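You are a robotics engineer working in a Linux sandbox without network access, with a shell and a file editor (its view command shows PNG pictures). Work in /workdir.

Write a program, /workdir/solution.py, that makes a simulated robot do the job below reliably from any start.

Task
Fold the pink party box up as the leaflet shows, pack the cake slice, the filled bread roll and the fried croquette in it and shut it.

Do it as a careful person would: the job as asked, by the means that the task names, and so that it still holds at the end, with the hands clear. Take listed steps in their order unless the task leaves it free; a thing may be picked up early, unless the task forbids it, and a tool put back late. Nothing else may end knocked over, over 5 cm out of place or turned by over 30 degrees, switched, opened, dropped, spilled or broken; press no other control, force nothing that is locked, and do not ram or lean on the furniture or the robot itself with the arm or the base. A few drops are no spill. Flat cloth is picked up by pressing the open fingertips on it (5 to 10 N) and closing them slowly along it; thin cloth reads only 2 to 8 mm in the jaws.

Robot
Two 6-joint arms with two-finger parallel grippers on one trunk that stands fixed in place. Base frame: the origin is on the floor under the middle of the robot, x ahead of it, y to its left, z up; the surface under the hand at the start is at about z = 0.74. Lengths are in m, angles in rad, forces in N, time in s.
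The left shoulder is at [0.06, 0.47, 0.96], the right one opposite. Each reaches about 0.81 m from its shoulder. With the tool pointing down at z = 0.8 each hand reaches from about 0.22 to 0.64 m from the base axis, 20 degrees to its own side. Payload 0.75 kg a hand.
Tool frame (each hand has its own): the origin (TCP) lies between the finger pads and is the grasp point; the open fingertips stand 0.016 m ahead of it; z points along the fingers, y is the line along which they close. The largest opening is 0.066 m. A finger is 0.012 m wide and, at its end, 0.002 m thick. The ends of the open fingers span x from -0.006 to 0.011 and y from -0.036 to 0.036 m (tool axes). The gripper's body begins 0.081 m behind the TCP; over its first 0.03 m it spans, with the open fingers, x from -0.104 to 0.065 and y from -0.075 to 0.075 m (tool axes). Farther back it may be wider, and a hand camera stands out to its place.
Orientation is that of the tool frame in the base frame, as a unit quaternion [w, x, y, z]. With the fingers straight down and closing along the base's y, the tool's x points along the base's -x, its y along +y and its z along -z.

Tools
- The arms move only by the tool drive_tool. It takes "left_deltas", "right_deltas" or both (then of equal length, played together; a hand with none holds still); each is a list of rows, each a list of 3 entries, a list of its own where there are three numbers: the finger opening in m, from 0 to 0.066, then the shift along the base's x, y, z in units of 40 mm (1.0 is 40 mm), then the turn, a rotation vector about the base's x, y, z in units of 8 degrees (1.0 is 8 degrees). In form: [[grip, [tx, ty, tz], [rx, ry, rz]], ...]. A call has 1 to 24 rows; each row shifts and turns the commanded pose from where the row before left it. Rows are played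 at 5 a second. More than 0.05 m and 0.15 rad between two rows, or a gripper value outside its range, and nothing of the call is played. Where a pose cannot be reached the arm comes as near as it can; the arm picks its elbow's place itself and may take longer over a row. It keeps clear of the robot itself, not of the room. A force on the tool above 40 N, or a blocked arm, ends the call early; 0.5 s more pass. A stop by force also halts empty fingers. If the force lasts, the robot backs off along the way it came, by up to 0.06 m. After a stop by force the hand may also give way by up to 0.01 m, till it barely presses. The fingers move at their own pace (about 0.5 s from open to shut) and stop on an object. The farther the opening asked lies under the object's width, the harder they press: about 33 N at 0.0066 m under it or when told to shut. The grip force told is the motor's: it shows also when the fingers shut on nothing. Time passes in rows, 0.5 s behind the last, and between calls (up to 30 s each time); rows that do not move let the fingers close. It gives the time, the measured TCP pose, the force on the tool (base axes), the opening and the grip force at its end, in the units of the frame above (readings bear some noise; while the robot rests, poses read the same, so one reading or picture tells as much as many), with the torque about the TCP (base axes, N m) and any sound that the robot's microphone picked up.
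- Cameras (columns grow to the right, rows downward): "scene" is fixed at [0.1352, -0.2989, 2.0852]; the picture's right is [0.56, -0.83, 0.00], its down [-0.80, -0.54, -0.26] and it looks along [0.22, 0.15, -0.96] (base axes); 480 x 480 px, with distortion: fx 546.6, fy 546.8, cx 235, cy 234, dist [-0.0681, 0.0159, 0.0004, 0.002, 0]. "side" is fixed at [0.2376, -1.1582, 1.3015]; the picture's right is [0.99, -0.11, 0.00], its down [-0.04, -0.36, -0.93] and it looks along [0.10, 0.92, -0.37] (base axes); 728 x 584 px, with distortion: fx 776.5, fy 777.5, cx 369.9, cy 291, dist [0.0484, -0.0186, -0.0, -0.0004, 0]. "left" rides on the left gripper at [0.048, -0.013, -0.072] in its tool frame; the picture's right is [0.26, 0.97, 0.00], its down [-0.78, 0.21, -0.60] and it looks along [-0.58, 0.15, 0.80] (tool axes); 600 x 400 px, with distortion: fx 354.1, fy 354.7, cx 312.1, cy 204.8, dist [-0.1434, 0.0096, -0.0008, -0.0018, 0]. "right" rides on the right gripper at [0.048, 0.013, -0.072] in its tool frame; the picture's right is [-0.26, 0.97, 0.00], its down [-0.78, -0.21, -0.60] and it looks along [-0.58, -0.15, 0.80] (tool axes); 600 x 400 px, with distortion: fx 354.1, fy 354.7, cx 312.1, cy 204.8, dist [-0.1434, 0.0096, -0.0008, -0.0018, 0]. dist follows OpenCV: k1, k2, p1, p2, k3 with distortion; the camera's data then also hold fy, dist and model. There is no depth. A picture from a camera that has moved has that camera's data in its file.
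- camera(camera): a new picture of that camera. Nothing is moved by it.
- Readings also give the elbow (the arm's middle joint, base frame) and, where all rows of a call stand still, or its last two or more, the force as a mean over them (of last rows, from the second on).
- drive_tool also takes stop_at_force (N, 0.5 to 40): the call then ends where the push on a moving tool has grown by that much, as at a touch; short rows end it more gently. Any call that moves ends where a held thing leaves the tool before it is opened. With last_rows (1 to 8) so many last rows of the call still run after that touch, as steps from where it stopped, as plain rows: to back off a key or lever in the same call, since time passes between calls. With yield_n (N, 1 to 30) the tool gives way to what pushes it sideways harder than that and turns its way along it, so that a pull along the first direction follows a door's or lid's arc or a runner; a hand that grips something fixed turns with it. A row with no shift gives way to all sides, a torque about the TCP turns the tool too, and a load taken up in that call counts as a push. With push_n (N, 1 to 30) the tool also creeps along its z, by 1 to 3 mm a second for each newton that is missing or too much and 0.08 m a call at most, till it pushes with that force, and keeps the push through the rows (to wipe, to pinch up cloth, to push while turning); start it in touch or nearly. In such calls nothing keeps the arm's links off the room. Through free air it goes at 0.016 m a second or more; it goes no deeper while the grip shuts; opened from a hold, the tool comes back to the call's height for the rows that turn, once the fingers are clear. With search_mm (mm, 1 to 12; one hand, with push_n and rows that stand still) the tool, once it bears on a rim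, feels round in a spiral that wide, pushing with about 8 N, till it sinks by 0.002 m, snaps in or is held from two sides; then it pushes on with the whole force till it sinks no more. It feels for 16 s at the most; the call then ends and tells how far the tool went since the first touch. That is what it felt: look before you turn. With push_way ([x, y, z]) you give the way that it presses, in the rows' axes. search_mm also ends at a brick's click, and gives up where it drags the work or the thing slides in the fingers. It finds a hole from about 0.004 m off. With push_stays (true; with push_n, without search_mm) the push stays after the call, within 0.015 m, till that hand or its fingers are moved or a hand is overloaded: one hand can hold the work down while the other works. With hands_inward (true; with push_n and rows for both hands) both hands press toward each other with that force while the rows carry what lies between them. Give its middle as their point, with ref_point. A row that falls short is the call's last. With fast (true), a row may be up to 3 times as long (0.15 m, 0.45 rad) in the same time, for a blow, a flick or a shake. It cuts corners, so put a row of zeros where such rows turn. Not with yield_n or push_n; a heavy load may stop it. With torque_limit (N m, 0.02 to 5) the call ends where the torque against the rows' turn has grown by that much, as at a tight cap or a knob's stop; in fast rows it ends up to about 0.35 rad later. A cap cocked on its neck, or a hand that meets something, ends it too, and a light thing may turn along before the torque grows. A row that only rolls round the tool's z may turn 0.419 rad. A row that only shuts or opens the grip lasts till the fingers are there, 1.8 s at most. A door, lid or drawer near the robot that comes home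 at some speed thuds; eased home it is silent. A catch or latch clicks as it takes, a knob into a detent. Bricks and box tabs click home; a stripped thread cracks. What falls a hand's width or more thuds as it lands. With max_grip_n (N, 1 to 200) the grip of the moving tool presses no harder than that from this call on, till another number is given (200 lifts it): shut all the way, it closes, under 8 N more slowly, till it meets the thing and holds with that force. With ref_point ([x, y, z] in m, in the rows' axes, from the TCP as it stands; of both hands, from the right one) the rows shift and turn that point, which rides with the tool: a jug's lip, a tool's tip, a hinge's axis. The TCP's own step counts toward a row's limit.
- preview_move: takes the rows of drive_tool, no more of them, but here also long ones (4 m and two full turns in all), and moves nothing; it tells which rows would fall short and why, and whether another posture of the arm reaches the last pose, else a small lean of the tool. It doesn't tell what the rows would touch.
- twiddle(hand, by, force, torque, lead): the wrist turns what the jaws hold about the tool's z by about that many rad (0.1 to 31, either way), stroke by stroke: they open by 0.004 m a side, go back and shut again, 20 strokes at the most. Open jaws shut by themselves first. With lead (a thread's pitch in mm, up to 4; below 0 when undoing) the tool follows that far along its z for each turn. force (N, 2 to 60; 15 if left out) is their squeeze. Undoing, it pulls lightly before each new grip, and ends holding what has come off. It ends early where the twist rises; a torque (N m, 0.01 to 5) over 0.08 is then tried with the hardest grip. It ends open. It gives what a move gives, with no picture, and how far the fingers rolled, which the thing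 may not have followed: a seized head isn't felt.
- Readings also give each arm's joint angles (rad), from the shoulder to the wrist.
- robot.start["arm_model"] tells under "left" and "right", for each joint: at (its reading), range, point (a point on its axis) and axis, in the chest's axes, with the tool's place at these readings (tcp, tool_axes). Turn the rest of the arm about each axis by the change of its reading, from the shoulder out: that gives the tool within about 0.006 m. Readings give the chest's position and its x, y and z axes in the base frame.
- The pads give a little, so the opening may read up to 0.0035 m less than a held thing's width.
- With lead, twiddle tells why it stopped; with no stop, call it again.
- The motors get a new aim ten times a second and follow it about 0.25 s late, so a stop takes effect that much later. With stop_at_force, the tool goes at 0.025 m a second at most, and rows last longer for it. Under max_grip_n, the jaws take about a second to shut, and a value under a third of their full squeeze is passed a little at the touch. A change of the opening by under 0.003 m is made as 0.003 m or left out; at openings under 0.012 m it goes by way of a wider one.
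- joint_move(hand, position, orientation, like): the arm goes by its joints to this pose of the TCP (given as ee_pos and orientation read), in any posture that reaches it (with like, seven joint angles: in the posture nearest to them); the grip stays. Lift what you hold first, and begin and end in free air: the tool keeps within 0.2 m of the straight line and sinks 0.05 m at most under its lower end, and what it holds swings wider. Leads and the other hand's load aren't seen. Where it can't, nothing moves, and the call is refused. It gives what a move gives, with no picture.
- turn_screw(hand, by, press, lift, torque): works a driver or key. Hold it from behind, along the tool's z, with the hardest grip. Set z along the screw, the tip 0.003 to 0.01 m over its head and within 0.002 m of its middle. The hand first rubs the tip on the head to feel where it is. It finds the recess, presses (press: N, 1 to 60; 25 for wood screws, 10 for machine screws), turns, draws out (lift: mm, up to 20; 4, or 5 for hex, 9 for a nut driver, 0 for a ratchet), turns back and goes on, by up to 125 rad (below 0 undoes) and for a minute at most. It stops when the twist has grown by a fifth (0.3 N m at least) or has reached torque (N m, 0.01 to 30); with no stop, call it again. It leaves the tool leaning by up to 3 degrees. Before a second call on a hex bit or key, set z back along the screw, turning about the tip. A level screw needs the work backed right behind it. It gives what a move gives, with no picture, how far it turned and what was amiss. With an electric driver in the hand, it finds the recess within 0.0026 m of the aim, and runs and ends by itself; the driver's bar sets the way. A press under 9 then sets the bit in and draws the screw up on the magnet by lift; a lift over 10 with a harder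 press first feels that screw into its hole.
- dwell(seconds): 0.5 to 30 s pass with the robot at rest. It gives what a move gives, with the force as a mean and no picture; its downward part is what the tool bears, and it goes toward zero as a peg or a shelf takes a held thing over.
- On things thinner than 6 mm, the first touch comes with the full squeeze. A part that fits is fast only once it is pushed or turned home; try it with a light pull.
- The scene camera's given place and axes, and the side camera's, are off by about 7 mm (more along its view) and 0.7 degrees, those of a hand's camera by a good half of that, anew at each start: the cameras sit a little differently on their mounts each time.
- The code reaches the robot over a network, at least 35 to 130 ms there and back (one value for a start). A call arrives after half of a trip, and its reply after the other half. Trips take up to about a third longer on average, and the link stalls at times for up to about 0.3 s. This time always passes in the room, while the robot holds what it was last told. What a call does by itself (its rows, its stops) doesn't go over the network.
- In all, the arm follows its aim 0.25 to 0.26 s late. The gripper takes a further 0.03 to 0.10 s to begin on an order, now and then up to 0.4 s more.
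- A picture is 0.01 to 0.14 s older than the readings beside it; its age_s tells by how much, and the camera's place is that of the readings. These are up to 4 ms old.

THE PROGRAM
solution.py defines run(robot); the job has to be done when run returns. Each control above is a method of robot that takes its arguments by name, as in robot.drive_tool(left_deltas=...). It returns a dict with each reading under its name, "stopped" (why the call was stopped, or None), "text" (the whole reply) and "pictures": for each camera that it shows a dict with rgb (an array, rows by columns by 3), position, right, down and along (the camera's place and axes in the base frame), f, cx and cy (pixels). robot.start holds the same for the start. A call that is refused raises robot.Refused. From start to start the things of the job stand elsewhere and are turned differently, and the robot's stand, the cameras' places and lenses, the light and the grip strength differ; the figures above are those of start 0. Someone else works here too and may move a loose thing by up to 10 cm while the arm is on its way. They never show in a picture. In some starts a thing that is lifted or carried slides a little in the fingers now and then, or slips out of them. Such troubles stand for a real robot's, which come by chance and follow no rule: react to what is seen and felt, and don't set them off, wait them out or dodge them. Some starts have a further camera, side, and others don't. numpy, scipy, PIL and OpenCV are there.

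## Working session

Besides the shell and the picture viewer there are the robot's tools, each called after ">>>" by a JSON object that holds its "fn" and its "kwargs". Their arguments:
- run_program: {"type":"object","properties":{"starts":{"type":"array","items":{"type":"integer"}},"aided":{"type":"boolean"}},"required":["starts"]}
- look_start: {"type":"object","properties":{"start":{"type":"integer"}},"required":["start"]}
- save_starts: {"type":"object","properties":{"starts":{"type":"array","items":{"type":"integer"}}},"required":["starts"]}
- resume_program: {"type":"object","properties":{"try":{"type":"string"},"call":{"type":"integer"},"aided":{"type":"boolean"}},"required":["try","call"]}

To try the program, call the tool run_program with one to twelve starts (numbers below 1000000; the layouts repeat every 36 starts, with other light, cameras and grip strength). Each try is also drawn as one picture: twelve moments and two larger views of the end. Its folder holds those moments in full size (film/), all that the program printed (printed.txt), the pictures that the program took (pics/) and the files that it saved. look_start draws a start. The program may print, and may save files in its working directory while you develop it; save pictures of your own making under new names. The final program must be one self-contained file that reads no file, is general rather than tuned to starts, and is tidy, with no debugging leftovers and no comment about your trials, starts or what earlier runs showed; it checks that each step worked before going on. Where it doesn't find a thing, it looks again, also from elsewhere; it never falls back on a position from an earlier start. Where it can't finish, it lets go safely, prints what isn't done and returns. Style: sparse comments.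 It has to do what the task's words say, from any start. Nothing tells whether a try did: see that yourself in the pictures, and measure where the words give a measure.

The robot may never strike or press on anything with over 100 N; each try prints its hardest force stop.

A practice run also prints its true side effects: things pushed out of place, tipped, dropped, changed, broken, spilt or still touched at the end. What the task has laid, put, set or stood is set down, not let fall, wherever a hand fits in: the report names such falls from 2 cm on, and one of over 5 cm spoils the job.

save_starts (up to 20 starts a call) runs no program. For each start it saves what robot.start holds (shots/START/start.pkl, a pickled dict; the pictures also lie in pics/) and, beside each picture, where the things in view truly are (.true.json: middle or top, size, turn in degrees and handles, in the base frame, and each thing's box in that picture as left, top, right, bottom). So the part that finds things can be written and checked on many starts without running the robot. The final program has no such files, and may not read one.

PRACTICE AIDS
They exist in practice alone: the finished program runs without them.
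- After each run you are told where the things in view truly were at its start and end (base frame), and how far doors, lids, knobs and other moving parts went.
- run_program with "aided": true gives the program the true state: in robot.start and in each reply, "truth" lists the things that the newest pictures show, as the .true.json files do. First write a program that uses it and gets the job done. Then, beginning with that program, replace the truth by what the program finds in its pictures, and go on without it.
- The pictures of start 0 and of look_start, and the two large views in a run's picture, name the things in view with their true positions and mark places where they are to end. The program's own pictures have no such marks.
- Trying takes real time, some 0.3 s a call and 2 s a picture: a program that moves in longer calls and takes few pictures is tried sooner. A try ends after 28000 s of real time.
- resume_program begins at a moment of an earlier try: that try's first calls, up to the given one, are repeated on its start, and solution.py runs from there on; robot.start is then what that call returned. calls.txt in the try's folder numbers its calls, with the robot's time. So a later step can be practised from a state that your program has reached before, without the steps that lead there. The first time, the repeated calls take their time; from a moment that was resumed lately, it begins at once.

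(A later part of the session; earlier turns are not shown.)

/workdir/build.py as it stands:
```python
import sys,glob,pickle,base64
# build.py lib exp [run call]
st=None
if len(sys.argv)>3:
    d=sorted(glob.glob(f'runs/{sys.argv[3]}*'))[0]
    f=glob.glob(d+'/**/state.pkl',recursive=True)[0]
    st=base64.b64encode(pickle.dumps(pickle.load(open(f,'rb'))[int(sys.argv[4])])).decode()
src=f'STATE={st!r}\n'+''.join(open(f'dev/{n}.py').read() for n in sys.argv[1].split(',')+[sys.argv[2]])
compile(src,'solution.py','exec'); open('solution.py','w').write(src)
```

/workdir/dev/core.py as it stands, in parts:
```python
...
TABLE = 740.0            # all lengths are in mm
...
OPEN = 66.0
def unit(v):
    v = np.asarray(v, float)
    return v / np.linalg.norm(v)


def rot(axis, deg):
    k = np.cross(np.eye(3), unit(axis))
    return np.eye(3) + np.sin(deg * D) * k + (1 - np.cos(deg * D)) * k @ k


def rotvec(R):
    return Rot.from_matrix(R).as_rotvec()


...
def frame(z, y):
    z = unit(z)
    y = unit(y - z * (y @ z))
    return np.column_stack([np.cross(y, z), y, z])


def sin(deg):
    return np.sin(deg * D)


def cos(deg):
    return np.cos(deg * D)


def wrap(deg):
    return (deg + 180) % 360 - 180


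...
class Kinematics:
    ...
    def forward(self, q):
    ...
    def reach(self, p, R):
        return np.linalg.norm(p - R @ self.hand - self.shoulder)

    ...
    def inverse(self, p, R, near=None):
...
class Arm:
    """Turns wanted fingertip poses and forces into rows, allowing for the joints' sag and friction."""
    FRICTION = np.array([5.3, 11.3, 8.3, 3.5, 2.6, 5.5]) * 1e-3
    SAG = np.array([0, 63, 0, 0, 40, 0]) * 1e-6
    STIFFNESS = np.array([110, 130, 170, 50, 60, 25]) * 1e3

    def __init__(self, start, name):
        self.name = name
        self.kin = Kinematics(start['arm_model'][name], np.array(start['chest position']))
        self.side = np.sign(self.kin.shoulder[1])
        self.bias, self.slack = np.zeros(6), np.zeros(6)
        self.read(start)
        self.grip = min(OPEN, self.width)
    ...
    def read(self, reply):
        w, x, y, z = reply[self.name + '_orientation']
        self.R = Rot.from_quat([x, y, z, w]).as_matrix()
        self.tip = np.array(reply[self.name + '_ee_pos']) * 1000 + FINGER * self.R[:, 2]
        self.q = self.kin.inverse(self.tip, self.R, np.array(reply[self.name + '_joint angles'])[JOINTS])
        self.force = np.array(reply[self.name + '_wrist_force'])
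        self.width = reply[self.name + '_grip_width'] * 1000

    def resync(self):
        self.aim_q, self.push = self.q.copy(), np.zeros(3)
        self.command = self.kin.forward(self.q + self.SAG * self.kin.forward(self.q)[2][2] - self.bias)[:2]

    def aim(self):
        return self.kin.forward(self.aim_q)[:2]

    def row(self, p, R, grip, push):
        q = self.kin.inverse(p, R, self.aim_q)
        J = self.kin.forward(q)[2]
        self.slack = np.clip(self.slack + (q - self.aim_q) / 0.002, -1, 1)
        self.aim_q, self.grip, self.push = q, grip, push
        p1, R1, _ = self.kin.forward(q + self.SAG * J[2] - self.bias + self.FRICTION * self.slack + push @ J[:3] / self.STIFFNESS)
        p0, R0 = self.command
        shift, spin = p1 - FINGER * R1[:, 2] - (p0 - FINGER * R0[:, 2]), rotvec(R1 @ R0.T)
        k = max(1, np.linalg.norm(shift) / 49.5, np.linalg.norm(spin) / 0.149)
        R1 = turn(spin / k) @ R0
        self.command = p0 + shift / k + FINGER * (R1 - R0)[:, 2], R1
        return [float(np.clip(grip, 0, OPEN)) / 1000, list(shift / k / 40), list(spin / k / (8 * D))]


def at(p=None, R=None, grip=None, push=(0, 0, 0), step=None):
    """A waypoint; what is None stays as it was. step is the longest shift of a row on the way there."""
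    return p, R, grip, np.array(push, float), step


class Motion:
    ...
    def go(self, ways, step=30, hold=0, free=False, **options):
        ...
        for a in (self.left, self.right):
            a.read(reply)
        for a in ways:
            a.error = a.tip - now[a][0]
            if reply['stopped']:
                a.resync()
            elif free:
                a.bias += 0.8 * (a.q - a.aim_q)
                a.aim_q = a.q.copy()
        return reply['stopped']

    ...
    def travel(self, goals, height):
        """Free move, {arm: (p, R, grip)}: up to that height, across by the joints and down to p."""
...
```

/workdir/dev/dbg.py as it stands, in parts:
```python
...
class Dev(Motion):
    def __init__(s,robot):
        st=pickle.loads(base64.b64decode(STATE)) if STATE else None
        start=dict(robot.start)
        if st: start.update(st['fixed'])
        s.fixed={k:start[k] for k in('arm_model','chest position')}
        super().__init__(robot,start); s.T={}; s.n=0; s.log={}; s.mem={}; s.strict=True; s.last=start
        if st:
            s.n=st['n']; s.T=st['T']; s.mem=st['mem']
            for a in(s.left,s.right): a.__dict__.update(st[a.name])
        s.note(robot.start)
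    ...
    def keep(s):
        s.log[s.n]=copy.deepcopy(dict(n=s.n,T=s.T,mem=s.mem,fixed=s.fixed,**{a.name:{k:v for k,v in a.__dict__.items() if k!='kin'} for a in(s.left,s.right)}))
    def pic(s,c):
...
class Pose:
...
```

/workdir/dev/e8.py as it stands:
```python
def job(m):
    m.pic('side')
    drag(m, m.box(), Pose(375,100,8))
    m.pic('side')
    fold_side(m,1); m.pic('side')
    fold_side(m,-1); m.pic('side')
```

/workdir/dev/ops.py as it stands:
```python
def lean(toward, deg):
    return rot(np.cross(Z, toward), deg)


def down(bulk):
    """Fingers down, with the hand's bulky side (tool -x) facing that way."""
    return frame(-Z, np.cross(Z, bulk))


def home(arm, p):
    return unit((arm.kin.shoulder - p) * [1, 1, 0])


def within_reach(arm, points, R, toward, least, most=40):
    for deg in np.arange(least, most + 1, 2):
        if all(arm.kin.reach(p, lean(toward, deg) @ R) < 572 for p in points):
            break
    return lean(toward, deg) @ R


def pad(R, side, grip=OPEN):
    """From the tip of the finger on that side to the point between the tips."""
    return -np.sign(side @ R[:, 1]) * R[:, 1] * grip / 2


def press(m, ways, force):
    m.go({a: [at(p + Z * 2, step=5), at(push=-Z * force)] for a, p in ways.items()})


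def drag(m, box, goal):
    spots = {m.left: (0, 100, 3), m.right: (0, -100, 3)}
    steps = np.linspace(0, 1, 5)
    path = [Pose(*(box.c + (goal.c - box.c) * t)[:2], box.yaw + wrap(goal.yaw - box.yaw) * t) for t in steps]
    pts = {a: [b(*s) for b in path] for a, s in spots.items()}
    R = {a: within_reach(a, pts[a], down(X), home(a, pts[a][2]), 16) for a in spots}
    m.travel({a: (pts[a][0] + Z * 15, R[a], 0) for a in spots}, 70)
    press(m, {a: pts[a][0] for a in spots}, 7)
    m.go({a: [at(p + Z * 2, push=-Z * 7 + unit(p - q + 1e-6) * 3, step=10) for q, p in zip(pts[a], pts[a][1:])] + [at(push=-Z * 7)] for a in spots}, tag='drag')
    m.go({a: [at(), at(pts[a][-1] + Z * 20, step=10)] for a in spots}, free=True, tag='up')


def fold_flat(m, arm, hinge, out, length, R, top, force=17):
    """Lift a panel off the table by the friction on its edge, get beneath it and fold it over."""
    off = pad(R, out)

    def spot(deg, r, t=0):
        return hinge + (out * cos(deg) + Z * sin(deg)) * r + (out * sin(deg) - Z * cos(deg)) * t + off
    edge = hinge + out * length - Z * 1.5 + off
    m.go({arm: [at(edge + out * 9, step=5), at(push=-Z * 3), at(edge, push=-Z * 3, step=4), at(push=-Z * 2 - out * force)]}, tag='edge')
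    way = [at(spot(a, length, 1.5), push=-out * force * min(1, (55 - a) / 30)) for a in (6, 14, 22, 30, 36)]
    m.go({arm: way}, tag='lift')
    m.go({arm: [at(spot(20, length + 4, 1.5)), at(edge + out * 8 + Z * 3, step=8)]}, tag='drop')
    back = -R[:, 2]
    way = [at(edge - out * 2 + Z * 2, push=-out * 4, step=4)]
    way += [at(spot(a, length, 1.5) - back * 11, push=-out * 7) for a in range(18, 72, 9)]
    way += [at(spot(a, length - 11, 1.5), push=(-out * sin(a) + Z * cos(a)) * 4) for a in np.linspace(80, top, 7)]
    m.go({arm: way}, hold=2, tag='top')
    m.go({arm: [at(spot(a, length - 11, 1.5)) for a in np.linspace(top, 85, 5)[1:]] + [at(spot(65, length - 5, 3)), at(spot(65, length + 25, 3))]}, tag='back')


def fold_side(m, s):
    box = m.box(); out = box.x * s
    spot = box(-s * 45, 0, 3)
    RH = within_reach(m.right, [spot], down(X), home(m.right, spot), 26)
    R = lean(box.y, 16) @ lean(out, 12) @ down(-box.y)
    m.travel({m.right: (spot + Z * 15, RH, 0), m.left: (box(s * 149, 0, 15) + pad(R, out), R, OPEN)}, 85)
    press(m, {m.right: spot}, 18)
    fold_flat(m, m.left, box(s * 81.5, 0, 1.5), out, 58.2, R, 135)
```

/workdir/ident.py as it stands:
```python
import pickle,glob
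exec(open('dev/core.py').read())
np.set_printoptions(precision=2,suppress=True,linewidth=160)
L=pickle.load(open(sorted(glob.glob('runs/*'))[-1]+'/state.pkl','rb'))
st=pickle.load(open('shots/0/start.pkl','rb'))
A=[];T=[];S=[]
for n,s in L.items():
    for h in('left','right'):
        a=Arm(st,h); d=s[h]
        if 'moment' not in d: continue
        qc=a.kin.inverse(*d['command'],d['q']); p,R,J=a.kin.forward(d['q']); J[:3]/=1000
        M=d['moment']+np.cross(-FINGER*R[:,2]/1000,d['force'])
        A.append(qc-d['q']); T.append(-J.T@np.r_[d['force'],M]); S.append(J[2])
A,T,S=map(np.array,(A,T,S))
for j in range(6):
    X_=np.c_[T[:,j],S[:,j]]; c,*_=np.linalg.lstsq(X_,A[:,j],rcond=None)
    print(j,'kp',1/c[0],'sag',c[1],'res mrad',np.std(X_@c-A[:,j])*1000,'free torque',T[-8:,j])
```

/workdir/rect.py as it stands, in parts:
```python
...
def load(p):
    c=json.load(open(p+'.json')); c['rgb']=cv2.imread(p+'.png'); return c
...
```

>>> {"fn": "run_program", "kwargs": {"starts": [0], "aided": true}}

```text
start 0: the program ran to its end; ended at 34 s after 21 calls; force stops 0; side effects: none; picture: runs/020_start0/film.png
truly, at the start (base frame, m): pink party box middle [0.442, 0.023, 0.741], turned 6.0 degrees; cake slice middle [0.299, -0.232, 0.754], turned -64.0 degrees; pink party box inside top [0.442, 0.025, 0.743], turned 6.0 degrees; filled bread roll middle [0.508, -0.228, 0.754], turned -114.0 degrees; fried croquette middle [0.609, -0.286, 0.75], turned 136.0 degrees; pink party box left side middle [0.332, 0.012, 0.741], turned to -0.0 degrees (shut 90.0, open 0.0); pink party box inner wall middle [0.459, -0.136, 0.741], turned to -0.0 degrees (shut 90.0, open 0.0); pink party box left front ear middle [0.342, -0.08, 0.741], turned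 to -0.0 degrees (shut 90.0, open 0.0); pink party box left back ear middle [0.322, 0.104, 0.741], turned to 0.0 degrees (shut 90.0, open 0.0); pink party box wall top middle [0.455, -0.104, 0.741], turned to -0.0 degrees (shut 90.0, open 0.0); pink party box front wall middle [0.452, -0.072, 0.741], turned to -0.0 degrees (shut 90.0, open 0.0); pink party box back wall middle [0.432, 0.119, 0.741], turned to -0.0 degrees (shut 90.0, open 0.0); pink party box left lid wing middle [0.324, 0.201, 0.741], turned to 0.0 degrees (shut 90.0, open 0.0); pink party box lid middle [0.422, 0.209, 0.741], turned to -0.0 degrees (shut 90.0, open 0.0); pink party box right side middle [0.552, 0.035, 0.741], turned to -0.0 degrees (shut 90.0, open 0.0); pink party box right front ear middle [0.562, -0.057, 0.741], turned to -0.0 degrees (shut 90.0, open 0.0)
truly, at the end (base frame, m): pink party box middle [0.446, 0.025, 0.742], turned 7.0 degrees; cake slice middle [0.299, -0.232, 0.754], turned -64.0 degrees; pink party box inside top [0.446, 0.026, 0.743], turned 7.0 degrees; filled bread roll middle [0.508, -0.228, 0.754], turned -114.0 degrees; fried croquette middle [0.609, -0.286, 0.75], turned 136.0 degrees; pink party box left front ear middle [0.347, -0.08, 0.742], turned to 0.0 degrees (shut 90.0, open 0.0); pink party box front wall middle [0.457, -0.07, 0.742], turned to 0.0 degrees (shut 90.0, open 0.0); pink party box wall top middle [0.461, -0.103, 0.742], turned to -0.0 degrees (shut 90.0, open 0.0); pink party box left side middle [0.336, 0.012, 0.742], turned to 0.0 degrees (shut 90.0, open 0.0); pink party box inner wall middle [0.465, -0.134, 0.742], turned to -0.0 degrees (shut 90.0, open 0.0); pink party box lid flap middle [0.415, 0.295, 0.741], turned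 to 0.0 degrees (shut 90.0, open 0.0); pink party box left back ear middle [0.326, 0.104, 0.742], turned to 0.0 degrees (shut 90.0, open 0.0); pink party box right front ear middle [0.567, -0.055, 0.742], turned to 0.0 degrees (shut 90.0, open 0.0); pink party box left lid wing middle [0.327, 0.201, 0.742], turned to 0.0 degrees (shut 90.0, open 0.0); pink party box back wall middle [0.435, 0.12, 0.742], turned to -0.0 degrees (shut 90.0, open 0.0); pink party box right side middle [0.556, 0.037, 0.742], turned to 0.0 degrees (shut 90.0, open 0.0)
truly, parts that move: pink party box left side turns from 90 (shut) to 0 (open) degrees: -0 at the start, -0 to -0 on the way, 0 at the end; pink party box inner wall turns from 90 (shut) to 0 (open) degrees: -0 at the start, -0 to -0 on the way, -0 at the end; pink party box left front ear turns from 90 (shut) to 0 (open) degrees: -0 at the start, -0 to -0 on the way, 0 at the end; pink party box left back ear turns from 90 (shut) to 0 (open) degrees: 0 at the start, 0 to 0 on the way, 0 at the end; pink party box wall top turns from 90 (shut) to 0 (open) degrees: -0 at the start, -0 to -0 on the way, -0 at the end; pink party box front wall turns from 90 (shut) to 0 (open) degrees: -0 at the start, -0 to -0 on the way, 0 at the end; pink party box back wall turns from 90 (shut) to 0 (open) degrees: -0 at the start, -0 to -0 on the way, -0 at the end; pink party box left lid wing turns from 90 (shut) to 0 (open) degrees: 0 at the start, 0 to 0 on the way, 0 at the end
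#2 8 l: e=[ 2  0 -1] F=[-4 -1  3] g=0 r: e=[1 1 1] F=[1 1 2] g=0 |  box=442,23,6
#3 6 l: e=[ 3  0 -1] F=[-4  0  3] g=0 r: e=[0 0 0] F=[1 0 2] g=0 |  box=442,23,6
#4 4 l: e=[ 4  1 -1] F=[-5  2  6] g=0 r: e=[0 0 1] F=[ 0 -1  3] g=0 |  box=442,23,6
#5 2 l: e=[4 1 1] F=[-6  3 14] g=0 r: e=[0 0 1] F=[-1 -2  4] g=0 |  box=442,23,6
#6 0 l: e=[4 1 3] F=[-8  5 22] g=0 r: e=[0 0 3] F=[-2 -6  6] g=0 |  box=442,23,6
#7 -2 l: e=[5 1 5] F=[-10   5  27] g=0 r: e=[2 2 5] F=[-2 -4  7] g=0 |  box=443,25,6
#8 ref l: e=[4 1 1] F=[-3  0 -3] g=0 r: e=[0 2 3] F=[-2 -3 -2] g=0 |  box=443,25,6
#9 [0, 0, -4] l: e=[4 1 1] F=[-2  0 -1] g=0 r: e=[-1 -1  1] F=[-3 -4  2] g=0 |  box=443,25,6
#10 [0, 0, -8] l: e=[4 2 0] F=[-1  1  2] g=0 r: e=[-1 -1  0] F=[ 0 -2  8] g=0 |  box=443,25,6
#11 [6, 0, -8] l: e=[13  3  1] F=[0 0 1] g=0 r: e=[ 3 -3  0] F=[-5 -3  6] g=0 |  box=447,24,7
#12 [-6, 0, -8] l: e=[5 2 0] F=[8 2 7] g=0 r: e=[ 3 -3  0] F=[8 3 9] g=0 |  box=446,24,7
#13 [0, 6, -8] l: e=[5 2 0] F=[ 1 -4  7] g=0 r: e=[-8  8  1] F=[-2 -2  2] g=0 |  box=445,26,6
#14 [0, -6, -8] l: e=[ 4 -3  1] F=[1 1 4] g=0 r: e=[-8  5  0] F=[-1  8 10] g=0 |  box=445,25,6
#15 [0, 0, -10] l: e=[ 4 -3  0] F=[ 3 -2  8] g=0 r: e=[-8  5  0] F=[-3 -1 14] g=0 |  box=445,24,6
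#16 [0, 0, -4] l: e=[ 3 -2  0] F=[ 0 -2  1] g=0 r: e=[-7  5  0] F=[0 1 1] g=0 |  box=446,25,7
```

```bash
cd /workdir && python3 ident.py
```

```text
0 kp 101.23198009849023 sag 0.0 res mrad 6.85265124107958 free torque [-0.02 -0.15  0.28 -0.44 -0.51  0.07 -0.24  0.01]
1 kp 237.27037380470398 sag 0.0525294032904177 res mrad 9.784661978220143 free torque [-0.19 -0.7  -0.11 -1.12 -0.01 -0.41 -1.05 -1.19]
2 kp 272.0480406336723 sag -0.013958677214426054 res mrad 5.965884759267382 free torque [-1.41 -2.74  1.49  1.42 -1.43 -2.46 -1.11  1.26]
3 kp 52.27565740332987 sag -0.3772236534387566 res mrad 8.698886045669726 free torque [ 0.35  0.14 -0.37  0.13  0.31 -0.1   0.11  0.06]
4 kp 196.73321588834835 sag 0.14935464374335145 res mrad 5.946057478354805 free torque [-0.55 -1.68  0.63  1.03 -0.65 -1.66 -0.27  0.65]
5 kp 27.812743300631983 sag -502.9564694074003 res mrad 9.574142007693357 free torque [ 0.06 -0.05 -0.1   0.03  0.05 -0.07  0.04  0.05]
```

```bash
cd /workdir && sed -i 's/X_=np.c_\[T\[:,j\],S\[:,j\]\]/X_=np.c_[T[:,j],np.arange(len(T))%2,1-np.arange(len(T))%2]/; s/'"'"'sag'"'"',c\[1\]/"off",c[1:]*1000/' ident.py && python3 ident.py; python3 - <<'E'
import pickle
exec(open('dev/core.py').read())
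np.set_printoptions(precision=1,suppress=True,linewidth=160)
for s in range(0,36,3):
    st=pickle.load(open(f'shots/{s}/start.pkl','rb'))
    o=[]
    for h in('left','right'):
        a=Arm(st,h); R=frame(-Z,Y)
        o+=[a.tip,rotvec(a.R@R.T)/D, rotvec(a.command[1]@R.T)/D]
    print(s,*o,st['chest position'])
E
```

```text
0 kp 97.3356603870341 off [ 1.5  -9.15] res mrad 4.326829135911032 free torque [-0.02 -0.15  0.28 -0.44 -0.51  0.07 -0.24  0.01]
1 kp 227.29329628917785 off [-24.93 -25.16] res mrad 5.380999773515523 free torque [-0.19 -0.7  -0.11 -1.12 -0.01 -0.41 -1.05 -1.19]
2 kp 308.72051680725514 off [ 7.01 -4.27] res mrad 4.279153565448781 free torque [-1.41 -2.74  1.49  1.42 -1.43 -2.46 -1.11  1.26]
3 kp 49.388624485339854 off [ -4.7  -18.67] res mrad 7.324753281268977 free torque [ 0.35  0.14 -0.37  0.13  0.31 -0.1   0.11  0.06]
4 kp 157.5458169509794 off [-7.13 17.82] res mrad 5.8302851237520805 free torque [-0.55 -1.68  0.63  1.03 -0.65 -1.66 -0.27  0.65]
5 kp 15.893375843990942 off [ 4.87 14.64] res mrad 9.162207337040659 free torque [ 0.06 -0.05 -0.1   0.03  0.05 -0.07  0.04  0.05]
0 [ 289.1    6.  1045.8] [ 1.3  0.6 -0.3] [-0.4 -0.3 -0.3] [ 342.7 -318.2  969.3] [-0.6  1.   0.3] [-0.   0.   0.3] [-0.0, 0.0, 0.9599]
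3 [ 317.9  155.7 1000.1] [ 1.   0.8 -0.2] [-0.1 -0.1 -0.2] [ 381.1 -169.2  965.4] [-0.9  0.9  0.3] [ 0.2 -0.2  0.3] [-0.0, -0.0001, 0.96]
6 [402.3 334.7 966.8] [0.3 1.1 0. ] [-0.1 -0.1 -0. ] [ 278.9  -72.1 1048. ] [-1.1  0.6  0.3] [ 0.3 -0.2  0.3] [0.0001, -0.0, 0.9601]
9 [376.5 181.6 992.7] [ 0.9  0.9 -0.1] [-0.1 -0.2 -0.1] [ 336.6 -103.   998.5] [-0.8  0.8  0.3] [ 0.5 -0.2  0.3] [0.0002, 0.0, 0.96]
12 [395.  134.1 948.2] [ 0.9  0.9 -0.2] [-0.3 -0.3 -0.2] [ 372.3 -186.5  970.1] [-0.8  0.9  0.3] [ 0.2 -0.2  0.3] [0.0001, -0.0001, 0.96]
15 [ 339.9   95.5 1025.4] [ 1.1  0.8 -0.2] [-0.2 -0.2 -0.2] [ 432.5 -291.9  989.9] [-0.5  1.   0.2] [ 0.2 -0.3  0.2] [-0.0001, -0.0001, 0.9599]
18 [ 276.4   86.8 1036.7] [ 1.   0.6 -0.1] [-0.3 -0.2 -0.1] [ 428.1 -304.5 1029.7] [-0.3  1.   0.1] [ 0.2 -0.3  0.1] [-0.0, 0.0, 0.96]
21 [330.  126.  988.6] [ 0.9  0.8 -0.3] [-0.3 -0.2 -0.3] [ 407.3 -220.1  987. ] [-0.8  1.1  0.2] [ 0.1 -0.1  0.2] [0.0, 0.0, 0.96]
24 [ 277.5   82.8 1035.4] [ 1.1  0.6 -0.1] [-0.2 -0.2 -0.1] [ 373.1 -185.3  982.8] [-0.8  1.   0.2] [ 0.2 -0.1  0.2] [-0.0, -0.0001, 0.9603]
27 [ 301.5  185.6 1055.3] [ 0.9  0.8 -0.2] [-0.1 -0.1 -0.2] [342.7 -81.4 996.9] [-1.   0.7  0.3] [ 0.4 -0.3  0.3] [0.0001, -0.0, 0.9602]
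30 [ 284.1   55.3 1031.1] [ 1.3  0.7 -0.1] [-0.2 -0.1 -0.1] [ 356.4 -217.   983.7] [-0.7  0.8  0.3] [ 0.2 -0.3  0.3] [0.0001, 0.0001, 0.9601]
33 [ 261.3  125.8 1052.4] [ 1.1  0.7 -0.1] [-0.1 -0.  -0.1] [ 335.1 -108.5  964.6] [-1.   0.8  0.2] [ 0.3 -0.2  0.2] [-0.0, -0.0001, 0.9597]
```

```bash
cd /workdir && python3 - <<'E'
s=open('dev/core.py').read()
s=s.replace("STIFFNESS = np.array([110, 130, 170, 50, 60, 25]) * 1e3","STIFFNESS = np.array([97, 230, 300, 50, 160, 20]) * 1e3")
s=s.replace("        self.aim_q, self.push = self.q.copy(), np.zeros(3)\n","        self.aim_q, self.loaded_q, self.push = self.q.copy(), self.q.copy(), np.zeros(3)\n")
s=s.replace("""        self.slack = np.clip(self.slack + (q - self.aim_q) / 0.002, -1, 1)
        self.aim_q, self.grip, self.push = q, grip, push
        p1, R1, _ = self.kin.forward(q + self.SAG * J[2] - self.bias + self.FRICTION * self.slack + push @ J[:3] / self.STIFFNESS)
""","""        loaded = q + push @ J[:3] / self.STIFFNESS
        self.slack = np.clip(self.slack + (loaded - self.loaded_q) / 0.002, -1, 1)
        self.aim_q, self.loaded_q, self.grip, self.push = q, loaded, grip, push
        p1, R1, _ = self.kin.forward(loaded + self.SAG * J[2] - self.bias + self.FRICTION * self.slack)
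""")
s=s.replace("                a.aim_q = a.q.copy()\n","                a.aim_q, a.loaded_q = a.q.copy(), a.q.copy()\n")
open('dev/core.py','w').write(s)
E
cat > hand.py <<'E'
import numpy as np
from scipy.spatial import cKDTree
def frustum(a,b,za,zb,st=7):
    # a,b: (x0,x1,y0,y1) rectangles at za,zb ; surface points, origin between fingertips
    o=[]
    for t in np.linspace(0,1,int(abs(zb-za)/st)+2):
        x0,x1,y0,y1=np.array(a)*(1-t)+np.array(b)*t; z=za+(zb-za)*t
        xs=np.linspace(x0,x1,int(abs(x1-x0)/st)+2); ys=np.linspace(y0,y1,int(abs(y1-y0)/st)+2)
        for i,x in enumerate(xs):
            for j,y in enumerate(ys):
                if t in(0,1) or i in(0,len(xs)-1) or j in(0,len(ys)-1): o.append((x,y,z))
    return np.array(o)
FIN=np.vstack([frustum((-6,6,0,2),(-27,27,6,32),0,-60),frustum((-27,27,6,32),(-20,20,6,32),-60,-88)])
BODY=np.vstack([frustum((-22,22,-75,75),(-22,22,-75,75),-88,-113),frustum((30,65,-18,18),(30,65,-18,18),-80,-110),
  frustum((-104,-62,-22,22),(-104,-55,-22,22),-108,-145),frustum((-60,30,-30,30),(-40,30,-30,30),-113,-150),frustum((-28,28,-28,28),(-28,28,-28,28),-150,-240)])
def cloud(p,R,g):
    f=FIN+[0,g/2,0]
    return np.vstack([f,f*[1,-1,1]])@R.T+p, BODY@R.T+p
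def gap(a,b): return cKDTree(a).query(b)[0].min()
E
python3 - <<'E'
import pickle
from hand import *
exec(open('dev/core.py').read())
L=pickle.load(open('runs/018_start0/state.pkl','rb'))
for n in (8,12,15,16,18,19,20,21,22,23,24):
    if n not in L: continue
    c=[np.vstack(cloud(L[n][h]['tip'],L[n][h]['R'],L[n][h]['width'])) for h in('left','right')]
    print(n,round(gap(*c)),L[n]['left']['tip'].round(),L[n]['right']['tip'].round())
E
```

```text
8 58 [511. 103. 766.] [353.  77. 745.]
12 1 [400.  91. 768.] [353.  78. 747.]
15 2 [431. 118. 820.] [361. 120. 886.]
20 21 [273. 134. 805.] [362.  42. 776.]
21 41 [283. 129. 827.] [362.  42. 776.]
22 24 [248. 157. 799.] [362.  41. 775.]
23 14 [343. 107. 815.] [362.  41. 775.]
24 52 [285. 132. 848.] [362.  41. 775.]
```

```bash
cd /workdir && cat > dev/model.py <<'E'
def mirrored(half):
    return half + [(-x, y) for x, y in half[::-1]]


def blank_panels():
    """name: (parent, a point of the crease, the way away from it, outline), in the flat blank's axes."""
    panels = {
        'base': (None, None, None, mirrored([(81.5, -66.6), (81.5, 66.7)])),
        'front': ('base', (0, -66.6), (0, -1), mirrored([(80.5, -124.5), (80.5, -66.6)])),
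        'top': ('front', (0, -124.5), (0, -1), mirrored([(79.5, -131.5), (79.5, -124.5)])),
        'inner': ('top', (0, -131.5), (0, -1), mirrored([(28, -188), (29, -190.5), (63, -190.5), (64, -188), (78, -188), (79, -131.5)])),
        'back': ('base', (0, 66.7), (0, 1), mirrored([(80.5, 66.7), (80.5, 124.6)])),
        'lid': ('back', (0, 124.6), (0, 1), mirrored([(77.2, 124.6), (77.2, 247.1)])),
        'flap': ('lid', (0, 247.1), (0, 1), mirrored([(72, 247.1), (59, 296.7)]))}
    for s in (-1, 1):
        def side(points, e=1):
            return [(s * x, e * y) for x, y in points]
        panels['side', s] = ('base', (s * 81.5, 0), (s, 0), side([(81.5, -63.2), (139.7, -63.2), (139.7, 63.2), (81.5, 63.2)]))
        panels['wing', s] = ('lid', (s * 77.2, 0), (s, 0),
                             side([(77.2, 128), (96, 138), (111, 151), (122, 166), (127, 183), (127, 219), (77.2, 240)]))
        for e in (-1, 1):
            panels['ear', s, e] = (('side', s), (0, e * 63.2), (0, e),
                                   side([(83.5, 63.2), (139.7, 63.2), (139.7, 104), (129, 122.2), (83.5, 122.2)], e))
    return panels


PANELS = blank_panels()


def panel_frames(angles):
    """Each panel's turn and shift from the flat blank, at these fold angles."""
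    frames = {}
    for name, (parent, point, out, _) in PANELS.items():
        if parent is None:
            frames[name] = np.eye(3), np.zeros(3)
            continue
        R0, t0 = frames[parent]
        R, c = rot((out[1], -out[0], 0), angles.get(name, 0)), np.r_[point, 1.5]
        frames[name] = R0 @ R, t0 + R0 @ (c - R @ c)
    return frames
E
cat > dry.py <<'E'
import sys,pickle
from hand import *
STATE=None
for n in ['core','model','dbg']+sys.argv[1].split(',')+[sys.argv[2]]: exec(open(f'dev/{n}.py').read())
def boxcloud(pose,angles):
    o={}
    for n,(R,t) in panel_frames(angles).items():
        poly=np.array(PANELS[n][3],np.float32); lo,hi=poly.min(0),poly.max(0)
        g=[(x,y,1.5) for x in np.linspace(lo[0],hi[0],int((hi[0]-lo[0])/5)+2) for y in np.linspace(lo[1],hi[1],int((hi[1]-lo[1])/5)+2) if cv2.pointPolygonTest(poly,(float(x),float(y)),True)>-0.5]
        o[n]=(np.array(g)@R.T+t)@pose.R.T+pose.c
    return o
class Dry(Motion):
    def __init__(s):
        st=pickle.load(open('shots/0/start.pkl','rb')); super().__init__(None,st); s.mem={}; s.n=0; s.angles={}; s.pose=Pose(*map(float,sys.argv[3:6])); s.strict=False; s.T={}
        for a in(s.left,s.right):
            a.read=lambda r,a=a:(setattr(a,'q',a.aim_q.copy()),setattr(a,'tip',a.aim()[0]),setattr(a,'R',a.aim()[1]),setattr(a,'width',a.grip))
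            def row(p,R,g,f,a=a,old=a.row):
                r=old(p,R,g,f); a.trace.append((p,R,g,a.aim_q.copy())); return r
            a.row=row
    def drive(s,**k): return {'stopped':None}
    def pic(s,c): pass
    def say(s,t): pass
    def box(s): return s.pose
    def go(s,ways,tag=None,**k):
        for a in(s.left,s.right): a.trace=[]
        super().go(ways,**k); s.n+=1
        n=max(len(a.trace) for a in(s.left,s.right))
        for a in(s.left,s.right): a.trace=a.trace or [(*a.aim(),a.grip,a.aim_q)]*n
        bc=boxcloud(s.pose,s.angles); names=[k for k,v in bc.items() for _ in v]; tree=cKDTree(np.vstack(list(bc.values())))
        hh=999; w={a:dict(tab=999,plat=999,lim=999,q5=999,reach=0,body=(999,''),fin=(999,''),far=0) for a in ways}
        for i in range(n):
            c={a:cloud(*a.trace[i][:3]) for a in(s.left,s.right)}
            hh=min(hh,gap(*[np.vstack(v) for v in c.values()]))
            for a in ways:
                p,R,g,q=a.trace[i]; f,b=c[a]; d=w[a]; al=np.vstack([f,b])
                d['tab']=min(d['tab'],b[:,2].min()-TABLE); d['plat']=min(d['plat'],np.maximum(al[:,0]-184,al[:,2]-833).min())
                d['far']=max(d['far'],(al[:,0]-0.5*(al[:,2]-TABLE)).max())
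                d['lim']=min(d['lim'],np.minimum(q-a.kin.range[:,0],a.kin.range[:,1]-q).min()/D); d['q5']=min(d['q5'],abs(q[4])/D); d['reach']=max(d['reach'],a.kin.reach(p,R))
                for key,pts in(('body',b),('fin',f[(f-p)@R[:,2]<-20])):
                    dd,ii=tree.query(pts); j=dd.argmin()
                    if dd[j]<d[key][0]: d[key]=(dd[j],names[ii[j]])
        o=[]
        if hh<20: o.append(f'HH={hh:.0f}')
        for a,d in w.items():
            for k,t in(('tab',25),('plat',15),('lim',10),('q5',20)):
                if d[k]<t: o.append(f'{a.name[0]}.{k}={d[k]:.0f}')
            if d['reach']>578: o.append(f"{a.name[0]}.reach={d['reach']:.0f}")
            if d['far']>515: o.append(f"{a.name[0]}.far={d['far']:.0f}")
            for k,t in(('body',15),('fin',6)):
                if d[k][0]<t: o.append(f"{a.name[0]}.{k}={d[k][0]:.0f}{d[k][1]}")
        if o: print(s.n,tag,n,'rows',*o)
m=Dry(); job(m); print('calls',m.n)
E
python3 - <<'E'
s=open('dev/dbg.py').read()
s=s.replace("s.strict=True;","s.strict=True; s.angles={};")
s=s.replace("s.n=st['n'];","s.angles=st.get('angles',{}); s.n=st['n'];").replace("dict(n=s.n,","dict(angles=s.angles,n=s.n,")
open('dev/dbg.py','w').write(s)
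s=open('dev/ops.py').read()
s=s.replace('''def press(m, ways, force):
    m.go({a: [at(p + Z * 2, step=5), at(push=-Z * force)] for a, p in ways.items()})
''','''def press(m, spots, force):
    m.go({a: [at(p + Z * 5, step=6), at(p - Z * 1, push=-Z * 3, step=3)] for a, p in spots.items()}, tag='touch')
    m.go({a: [at(a.tip, push=-Z * force)] for a in spots}, tag='press')
''')
s=s.replace("""    m.go({a: [at(p + Z * 2, push=-Z * 7 + unit(p - q + 1e-6) * 3, step=10) for q, p in zip(pts[a], pts[a][1:])] + [at(push=-Z * 7)] for a in spots}, tag='drag')""",
"""    m.go({a: [at(np.r_[p[:2], a.tip[2]], push=-Z * 7 + unit(p - q + 1e-6) * 5, step=10) for q, p in zip(pts[a], pts[a][1:])] + [at(push=-Z * 7)] for a in spots}, tag='drag')""")
s=s.replace("force=17","force=14")
s=s[:s.index('def fold_side')]+'''def fold_side(m, s):
    box = m.box(); out = box.x * s
    spot = box(-s * 45, 0, 3)
    RH = within_reach(m.right, [spot], down(X), unit(home(m.right, spot) - box.y), 30)
    R = lean(box.y, 20) @ lean(out, 12) @ down(-box.y)
    m.travel({m.right: (spot + Z * 15, RH, 0), m.left: (box(s * 149, 0, 15) + pad(R, out), R, OPEN)}, 85)
    press(m, {m.right: spot}, 20)
    fold_flat(m, m.left, box(s * 81.5, 0, 1.5), out, 58.2, R, 135)
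    m.angles['side', s] = 77
'''
open('dev/ops.py','w').write(s)
E
cat > dev/t.py <<'E'
def job(m):
    fold_side(m,1); fold_side(m,-1)
E
python3 dry.py ops t 375 100 8
```

```text
1 None 19 rows l.lim=10 l.reach=604 l.far=535
4 edge 10 rows l.far=542
5 lift 5 rows l.far=530
6 drop 5 rows l.far=539
7 top 16 rows HH=1 l.far=536
8 back 6 rows HH=3
9 None 13 rows HH=1 r.lim=9 l.plat=-13 l.q5=13
10 touch 4 rows r.lim=7
11 press 4 rows r.lim=7
12 edge 10 rows l.plat=-22 l.q5=11
13 lift 5 rows l.plat=-14 l.q5=12
14 drop 5 rows l.plat=-21 l.q5=12
15 top 16 rows HH=0 l.plat=-19 l.q5=12
16 back 6 rows HH=1 l.q5=19
calls 16
```

```bash
cd /workdir && cat > dev/plan.py <<'E'
PLATFORM = 184.0, 833.0      # front edge and top of the robot's own base plate


def lean(toward, deg):
    return rot(np.cross(Z, toward), deg)


def down(bulk):
    """Fingers down, with the hand's bulky side (tool -x) facing that way."""
    return frame(-Z, np.cross(Z, bulk))


def heading(deg):
    return np.array([cos(deg), sin(deg), 0])


def home(arm, p):
    d = arm.kin.shoulder - p
    return np.arctan2(d[1], d[0]) / D


def pad(R, side, grip=OPEN):
    """From the tip of the finger on that side to the point between the tips."""
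    return -np.sign(side @ R[:, 1]) * R[:, 1] * grip / 2


def hand_blocks(grip):
    """The hand as blocks (x, y and z ranges) about the point between the tips: body first, then fingers."""
    blocks = [(-22, 22, -75, 75, -113, -88), (22, 65, -18, 18, -110, -80), (-104, -55, -22, 22, -145, -108),
              (-55, 30, -30, 30, -150, -113), (-28, 28, -28, 28, -240, -150)]
    for w, y0, y1, z0, z1 in ((12, 1, 11, -25, -12), (17, 3, 17, -38, -25), (22, 4, 24, -52, -38), (26, 5, 31, -88, -52)):
        blocks += [(-w, w, grip / 2 + y0, grip / 2 + y1, z0, z1), (-w, w, -grip / 2 - y1, -grip / 2 - y0, z0, z1)]
    blocks = np.array(blocks, float).reshape(-1, 3, 2)
    return blocks.mean(2), np.diff(blocks)[..., 0] / 2


GRID = np.array([(x, y, z) for x in (-1, 0, 1) for y in (-1, -0.5, 0, 0.5, 1) for z in (-1, 0, 1)])


class Hand:
    def __init__(self, p, R, grip):
        self.p, self.R = p, R
        self.centres, self.halves = hand_blocks(grip)
        self.points = (self.centres[:, None] + self.halves[:, None] * GRID).reshape(-1, 3) @ R.T + p
        self.body = self.points[:5 * len(GRID)]

    def gap(self, points, blocks=slice(None)):
        local = (points - self.p) @ self.R
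        local = local[np.linalg.norm(local + 100 * Z, axis=1) < 200]
        d = np.abs(local[:, None] - self.centres[blocks]) - self.halves[blocks]
        return np.min(np.linalg.norm(np.maximum(d, 0), axis=2) + np.minimum(d.max(2), 0), initial=99)


class Option:
    """One way for an arm to do a step, with the smallest margin (mm) that it leaves."""

    def __init__(self, arm, poses, cost=0.0, **data):
        self.arm, self.poses, self.cost = arm, poses, cost
        self.__dict__.update(data)
        self.p, self.R = poses[0][:2]

    def rate(self, obstacles, worked, leaflet):
        self.why = 'reach'
        self.margin = min(592 - self.arm.kin.reach(p, R) for p, R, _ in self.poses)
        self.hands, q = [], None
        for p, R, grip in self.poses:
            if self.margin < -15:
                break
            q = self.arm.kin.inverse(p, R, q)
            hand = Hand(p, R, grip)
            self.hands.append(hand)
            m = dict(limit=np.min([q - self.arm.kin.range[:, 0], self.arm.kin.range[:, 1] - q]) / D * 1.5,
                     wrist=q[4] / D - 10, table=hand.body[:, 2].min() - TABLE - 5,
                     platform=np.maximum(hand.points[:, 0] - PLATFORM[0], hand.points[:, 2] - PLATFORM[1]).min(),
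                     leaflet=leaflet(hand.points), things=hand.gap(obstacles) + 4, worked=hand.gap(worked, slice(5)))
            k = min(m, key=m.get)
            if m[k] < self.margin:
                self.margin, self.why = m[k], k
        return self


def worth(margin):
    return min(margin, 20) - max(10 - margin, 0)


def choose(workers, holders):
    """The best pair of rated options that keeps the hands apart."""
    best, pair = -1e9, None
    workers, holders = (sorted((o for o in group if o.margin > -15), key=lambda o: o.cost - worth(o.margin)) for group in (workers, holders))
    for w in workers:
        for h in holders:
            score = worth(w.margin) + worth(h.margin) - w.cost - h.cost
            if score + 20 <= best:
                break
            if w.arm is h.arm or getattr(w, 'line', 0) != getattr(h, 'line', 0):
                continue
            apart = min(min(a.gap(b.points), b.gap(a.points)) for a in w.hands for b in h.hands)
            if score + worth(apart) > best:
                best, pair, w.apart = score + worth(apart), (w, h), apart
    return pair


def panel_points(box, angles, names):
    clouds = [np.zeros((0, 3))]
    for name, (R, t) in panel_frames(angles).items():
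        if name in names:
            outline = np.array(PANELS[name][3])
            edge = np.vstack([np.linspace(a, b, int(np.linalg.norm(b - a) / 8) + 2) for a, b in zip(outline, np.roll(outline, 1, 0))])
            points = np.vstack([edge, (edge[::2] + outline.mean(0)) / 2])
            clouds.append((np.c_[points, np.full(len(points), 1.5)] @ R.T + t) @ box.R.T + box.c)
    return np.vstack(clouds)
E
cat > dev/ops.py <<'E'
def leaflet(points):
    return (LEAF - points[:, 0] + 0.5 * (points[:, 2] - TABLE)).min()
LEAF=600


def plan(m, box, workers, holders, worked, states=({},), tag=''):
    """states: fold angles that the worked panels pass through."""
    raised = [n for n, (R, t) in panel_frames(m.angles).items() if R[2, 2] < 0.99 and n not in worked]
    things = panel_points(box, m.angles, raised)
    now = panel_points(box, m.angles, worked)
    swept = np.vstack([panel_points(box, {**m.angles, **s}, worked) for s in states])
    w, h = choose([o.rate(things, now, leaflet) for o in workers], [o.rate(np.vstack([things, swept]), now, leaflet) for o in holders])
    print('plan', tag, *[f'{o.arm.name} {o.note} m={o.margin:.0f}({o.why})' for o in (w, h)], f'apart={w.apart:.0f}')
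    return w, h


def holds(m, spots):
    """Ways to press on one of these spots with shut fingers."""
    return [Option(a, [(p, lean(heading(home(a, p) + way), deg) @ down(heading(home(a, p) + bulk)), 0)], cost + deg / 10, line=line, note=(line, way, deg, bulk))
            for a in (m.left, m.right) for line, p, cost in spots
            for way, deg in [(0, 10)] + [(way, deg) for way in (-60, -30, 0, 30, 60) for deg in (22, 34)] for bulk in (50, 95, 140, 180, 220, 265, 310)]


def press(m, spots, force):
    m.go({a: [at(p + Z * 5, step=6), at(p - Z * 1, push=-Z * 3, step=3)] for a, p in spots.items()})
    m.go({a: [at(a.tip, push=-Z * force)] for a in spots}, tag='press')


def drag(m, box, goal):
    spots = {m.left: (0, 100, 3), m.right: (0, -100, 3)}
    steps = np.linspace(0, 1, 5)
    path = [Pose(*(box.c + (goal.c - box.c) * t)[:2], box.yaw + wrap(goal.yaw - box.yaw) * t) for t in steps]
    pts = {a: [b(*s) for b in path] for a, s in spots.items()}
    R = {a: lean(heading(home(a, pts[a][2])), 20) @ down(X) for a in spots}
    m.travel({a: (pts[a][0] + Z * 15, R[a], 0) for a in spots}, 70)
    press(m, {a: pts[a][0] for a in spots}, 7)
    m.go({a: [at(np.r_[p[:2], a.tip[2]], push=-Z * 7 + unit(p - q + 1e-6) * 5, step=10) for q, p in zip(pts[a], pts[a][1:])] + [at(push=-Z * 7)] for a in spots}, tag='drag')
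    m.go({a: [at(), at(pts[a][-1] + Z * 20, step=10)] for a in spots}, free=True, tag='up')


def arc(hinge, out, deg, r, t=0):
    """The point r from the crease and t outside the middle of a panel folded by deg."""
    return hinge + (out * cos(deg) + Z * sin(deg)) * r + (out * sin(deg) - Z * cos(deg)) * t


def pushers(m, hinges, out, keys):
    """Ways to push with the pad of the outer finger through keys(hinge)."""
    along = np.cross(Z, out)
    options = []
    for arm in (m.left, m.right):
        for line, hinge, cost in hinges:
            for tilt in (-30, -20, -10, 0, 10, 20, 30):
                for tip_in in (3, 12):
                    for bulk in (-1, 1):
                        R = lean(along, tilt) @ lean(out, tip_in) @ down(along * bulk)
                        options.append(Option(arm, [(p + pad(R, out), R, OPEN) for p in keys(hinge)], cost + abs(tilt) / 10 + (12 - tip_in) / 3,
                                              hinge=hinge, line=line, note=(line, tilt, tip_in, bulk)))
    return options


def fold_flat(m, arm, hinge, out, length, R, top, force=14):
    """Lift a panel off the table by the friction on its edge, get beneath it and fold it over."""
    hinge = hinge + pad(R, out) + Z * 6 * abs(R[2, 0])
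    edge = arc(hinge, out, 0, length, 1.5)
    m.go({arm: [at(edge + out * 9, step=5), at(push=-Z * 3), at(edge, push=-Z * 3, step=4), at(push=-Z * 2 - out * force)]}, tag='edge')
    way = [at(arc(hinge, out, a, length, 1.5), push=-arc(0, out, a / 2, force * min(1, (60 - a) / 30))) for a in (6, 14, 22, 30, 36)]
    m.go({arm: way}, tag='lift')
    m.go({arm: [at(arc(hinge, out, 20, length + 4, 1.5)), at(edge + out * 8 + Z * 3, step=8)]}, tag='drop')
    way = [at(edge - out * 2 + Z * 2, push=-out * 4, step=4)]
    way += [at(arc(hinge, out, a, length, 1.5) + R[:, 2] * 11, push=-out * 7) for a in range(18, 72, 9)]
    way += [at(arc(hinge, out, a, length - 11, 1.5), push=arc(0, out, a, 0, -4)) for a in np.linspace(80, top, 7)]
    m.go({arm: way}, hold=2, tag='top')
    m.go({arm: [at(arc(hinge, out, a, length - 11, 1.5)) for a in np.linspace(top, 85, 5)[1:]] + [at(arc(hinge, out, 65, length - 5, 3)), at(arc(hinge, out, 65, length + 25, 3))]}, tag='back')


def fold_side(m, s):
    box = m.box(); out = box.x * s
    lines = (-45, 0, 45)
    w, h = plan(m, box, pushers(m, [(y, box(s * 81.5, y, 1.5), abs(y) / 20) for y in lines], out, lambda c: [arc(c, out, 0, 68), arc(c, out, 135, 47)]),
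                holds(m, [(y, box(-s * 50, y, 3), 0) for y in lines]), [('side', s), ('ear', s, 1), ('ear', s, -1)], [{('side', s): 135}], 'side')
    m.travel({h.arm: (h.p + Z * 15, h.R, 0), w.arm: (w.p + Z * 15, w.R, OPEN)}, 85)
    press(m, {h.arm: h.p}, 20)
    fold_flat(m, w.arm, w.hinge, out, 58.2, w.R, 138)
    m.angles['side', s] = 78
E
time python3 dry.py plan,ops t 375 100 8;  python3 dry.py plan,ops t 390 100 8; python3 dry.py plan,ops t 375 100 20
```

```text
plan side left (0, 30, 12, -1) m=28(limit) right (0, -30, 34, 140) m=23(wrist) apart=19
1 None 20 rows l.lim=10 l.reach=604 l.far=538
4 edge 10 rows l.far=544
5 lift 5 rows l.far=531
6 drop 6 rows l.far=541
7 top 16 rows HH=18 l.far=538
8 back 6 rows HH=18
plan side right (-45, 30, 3, 1) m=6(platform) left (-45, -30, 34, 140) m=14(things) apart=7
9 None 25 rows r.plat=7
10 None 4 rows l.body=9('side', 1)
11 press 4 rows l.body=9('side', 1)
12 edge 10 rows r.plat=7
14 drop 6 rows r.plat=8
15 top 16 rows HH=5 r.plat=12
16 back 6 rows HH=5
calls 16
plan side left (0, 30, 12, -1) m=24(limit) right (0, -30, 34, 140) m=24(wrist) apart=19
1 None 20 rows l.lim=10 l.reach=604 l.far=553
4 edge 10 rows l.far=559
5 lift 5 rows l.far=546
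6 drop 6 rows l.far=556
7 top 16 rows HH=18 l.far=553
8 back 6 rows HH=18
plan side right (0, 30, 3, 1) m=15(platform) left (0, -30, 34, 140) m=13(wrist) apart=6
10 None 4 rows l.body=9('ear', 1, 1)
11 press 4 rows l.body=9('ear', 1, 1)
15 top 16 rows HH=3
16 back 6 rows HH=4
calls 16
plan side left (0, 30, 12, -1) m=25(wrist) right (0, -30, 34, 140) m=22(wrist) apart=22
1 None 19 rows l.lim=10 l.reach=604 l.far=518
4 edge 10 rows l.far=524
6 drop 6 rows l.far=522
7 top 16 rows HH=19 l.far=519
8 back 6 rows HH=19
plan side right (-45, 20, 12, -1) m=11(platform) left (-45, -30, 34, 265) m=9(things) apart=12
9 None 22 rows r.plat=12
10 None 4 rows l.body=10('side', 1) l.fin=5('side', 1)
11 press 4 rows l.body=10('side', 1) l.fin=5('side', 1)
12 edge 10 rows r.plat=11
14 drop 6 rows r.plat=12
15 top 16 rows HH=14 r.plat=15
16 back 6 rows HH=14
calls 16
real	0m6.492s
user	0m6.510s
sys	0m0.080s
```

```bash
cd /workdir && python3 - <<'E'
s=open('dev/ops.py').read()
s=s.replace("[(p + pad(R, out), R, OPEN) for p in keys(hinge)]","[(p + pad(R, out, g), R, g) for p, g in keys(hinge)]")
s=s.replace("lambda c: [arc(c, out, 0, 68), arc(c, out, 135, 47)]","lambda c: [(arc(c, out, 0, 68), OPEN), (arc(c, out, 135, 47), 36)]")
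s=s.replace("[(y, box(-s * 50, y, 3), 0) for y in lines]","[(y, box(-s * 50, y + d, 3), abs(d) / 5) for y in lines for d in (-20, 0, 20) if abs(y + d) < 50]")
s=s.replace("""    way += [at(arc(hinge, out, a, length - 11, 1.5), push=arc(0, out, a, 0, -4)) for a in np.linspace(80, top, 7)]
    m.go({arm: way}, hold=2, tag='top')
""","""    way += [at(arc(hinge, out, a, length - 11, 1.5) + pad(R, out, g - OPEN), grip=g, push=arc(0, out, a, 0, -4))
            for a, g in zip(np.linspace(80, top, 7), np.linspace(OPEN, 36, 7))]
    m.go({arm: way}, hold=2, tag='top')
    hinge = hinge + pad(R, out, 36 - OPEN)
""")
s=s.replace("[at(arc(hinge, out, 65, length - 5, 3)), at(arc(hinge, out, 65, length + 25, 3))]","[at(arc(hinge, out, 72, length - 5, 3)), at(arc(hinge, out, 76, length + 20, 3))]")
open('dev/ops.py','w').write(s)
E
sed -i 's/Pose(375,100,8)/Pose(385,100,14)/' dev/e8.py; python3 dry.py plan,ops t 385 100 14; python3 build.py core,model,dbg,plan,ops e8
```

```text
plan side left (0, 10, 12, -1) m=21(limit) right (0, -30, 34, 95) m=23(wrist) apart=30
1 None 16 rows l.lim=10 l.reach=604 l.far=541
4 edge 11 rows l.far=548
5 lift 5 rows l.far=536
6 drop 6 rows l.far=546
7 top 16 rows l.far=543
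plan side right (-45, 20, 3, -1) m=24(platform) left (-45, -30, 34, 265) m=11(things) apart=22
10 None 4 rows l.body=8('ear', 1, 1)
11 press 4 rows l.body=8('ear', 1, 1)
calls 16
```

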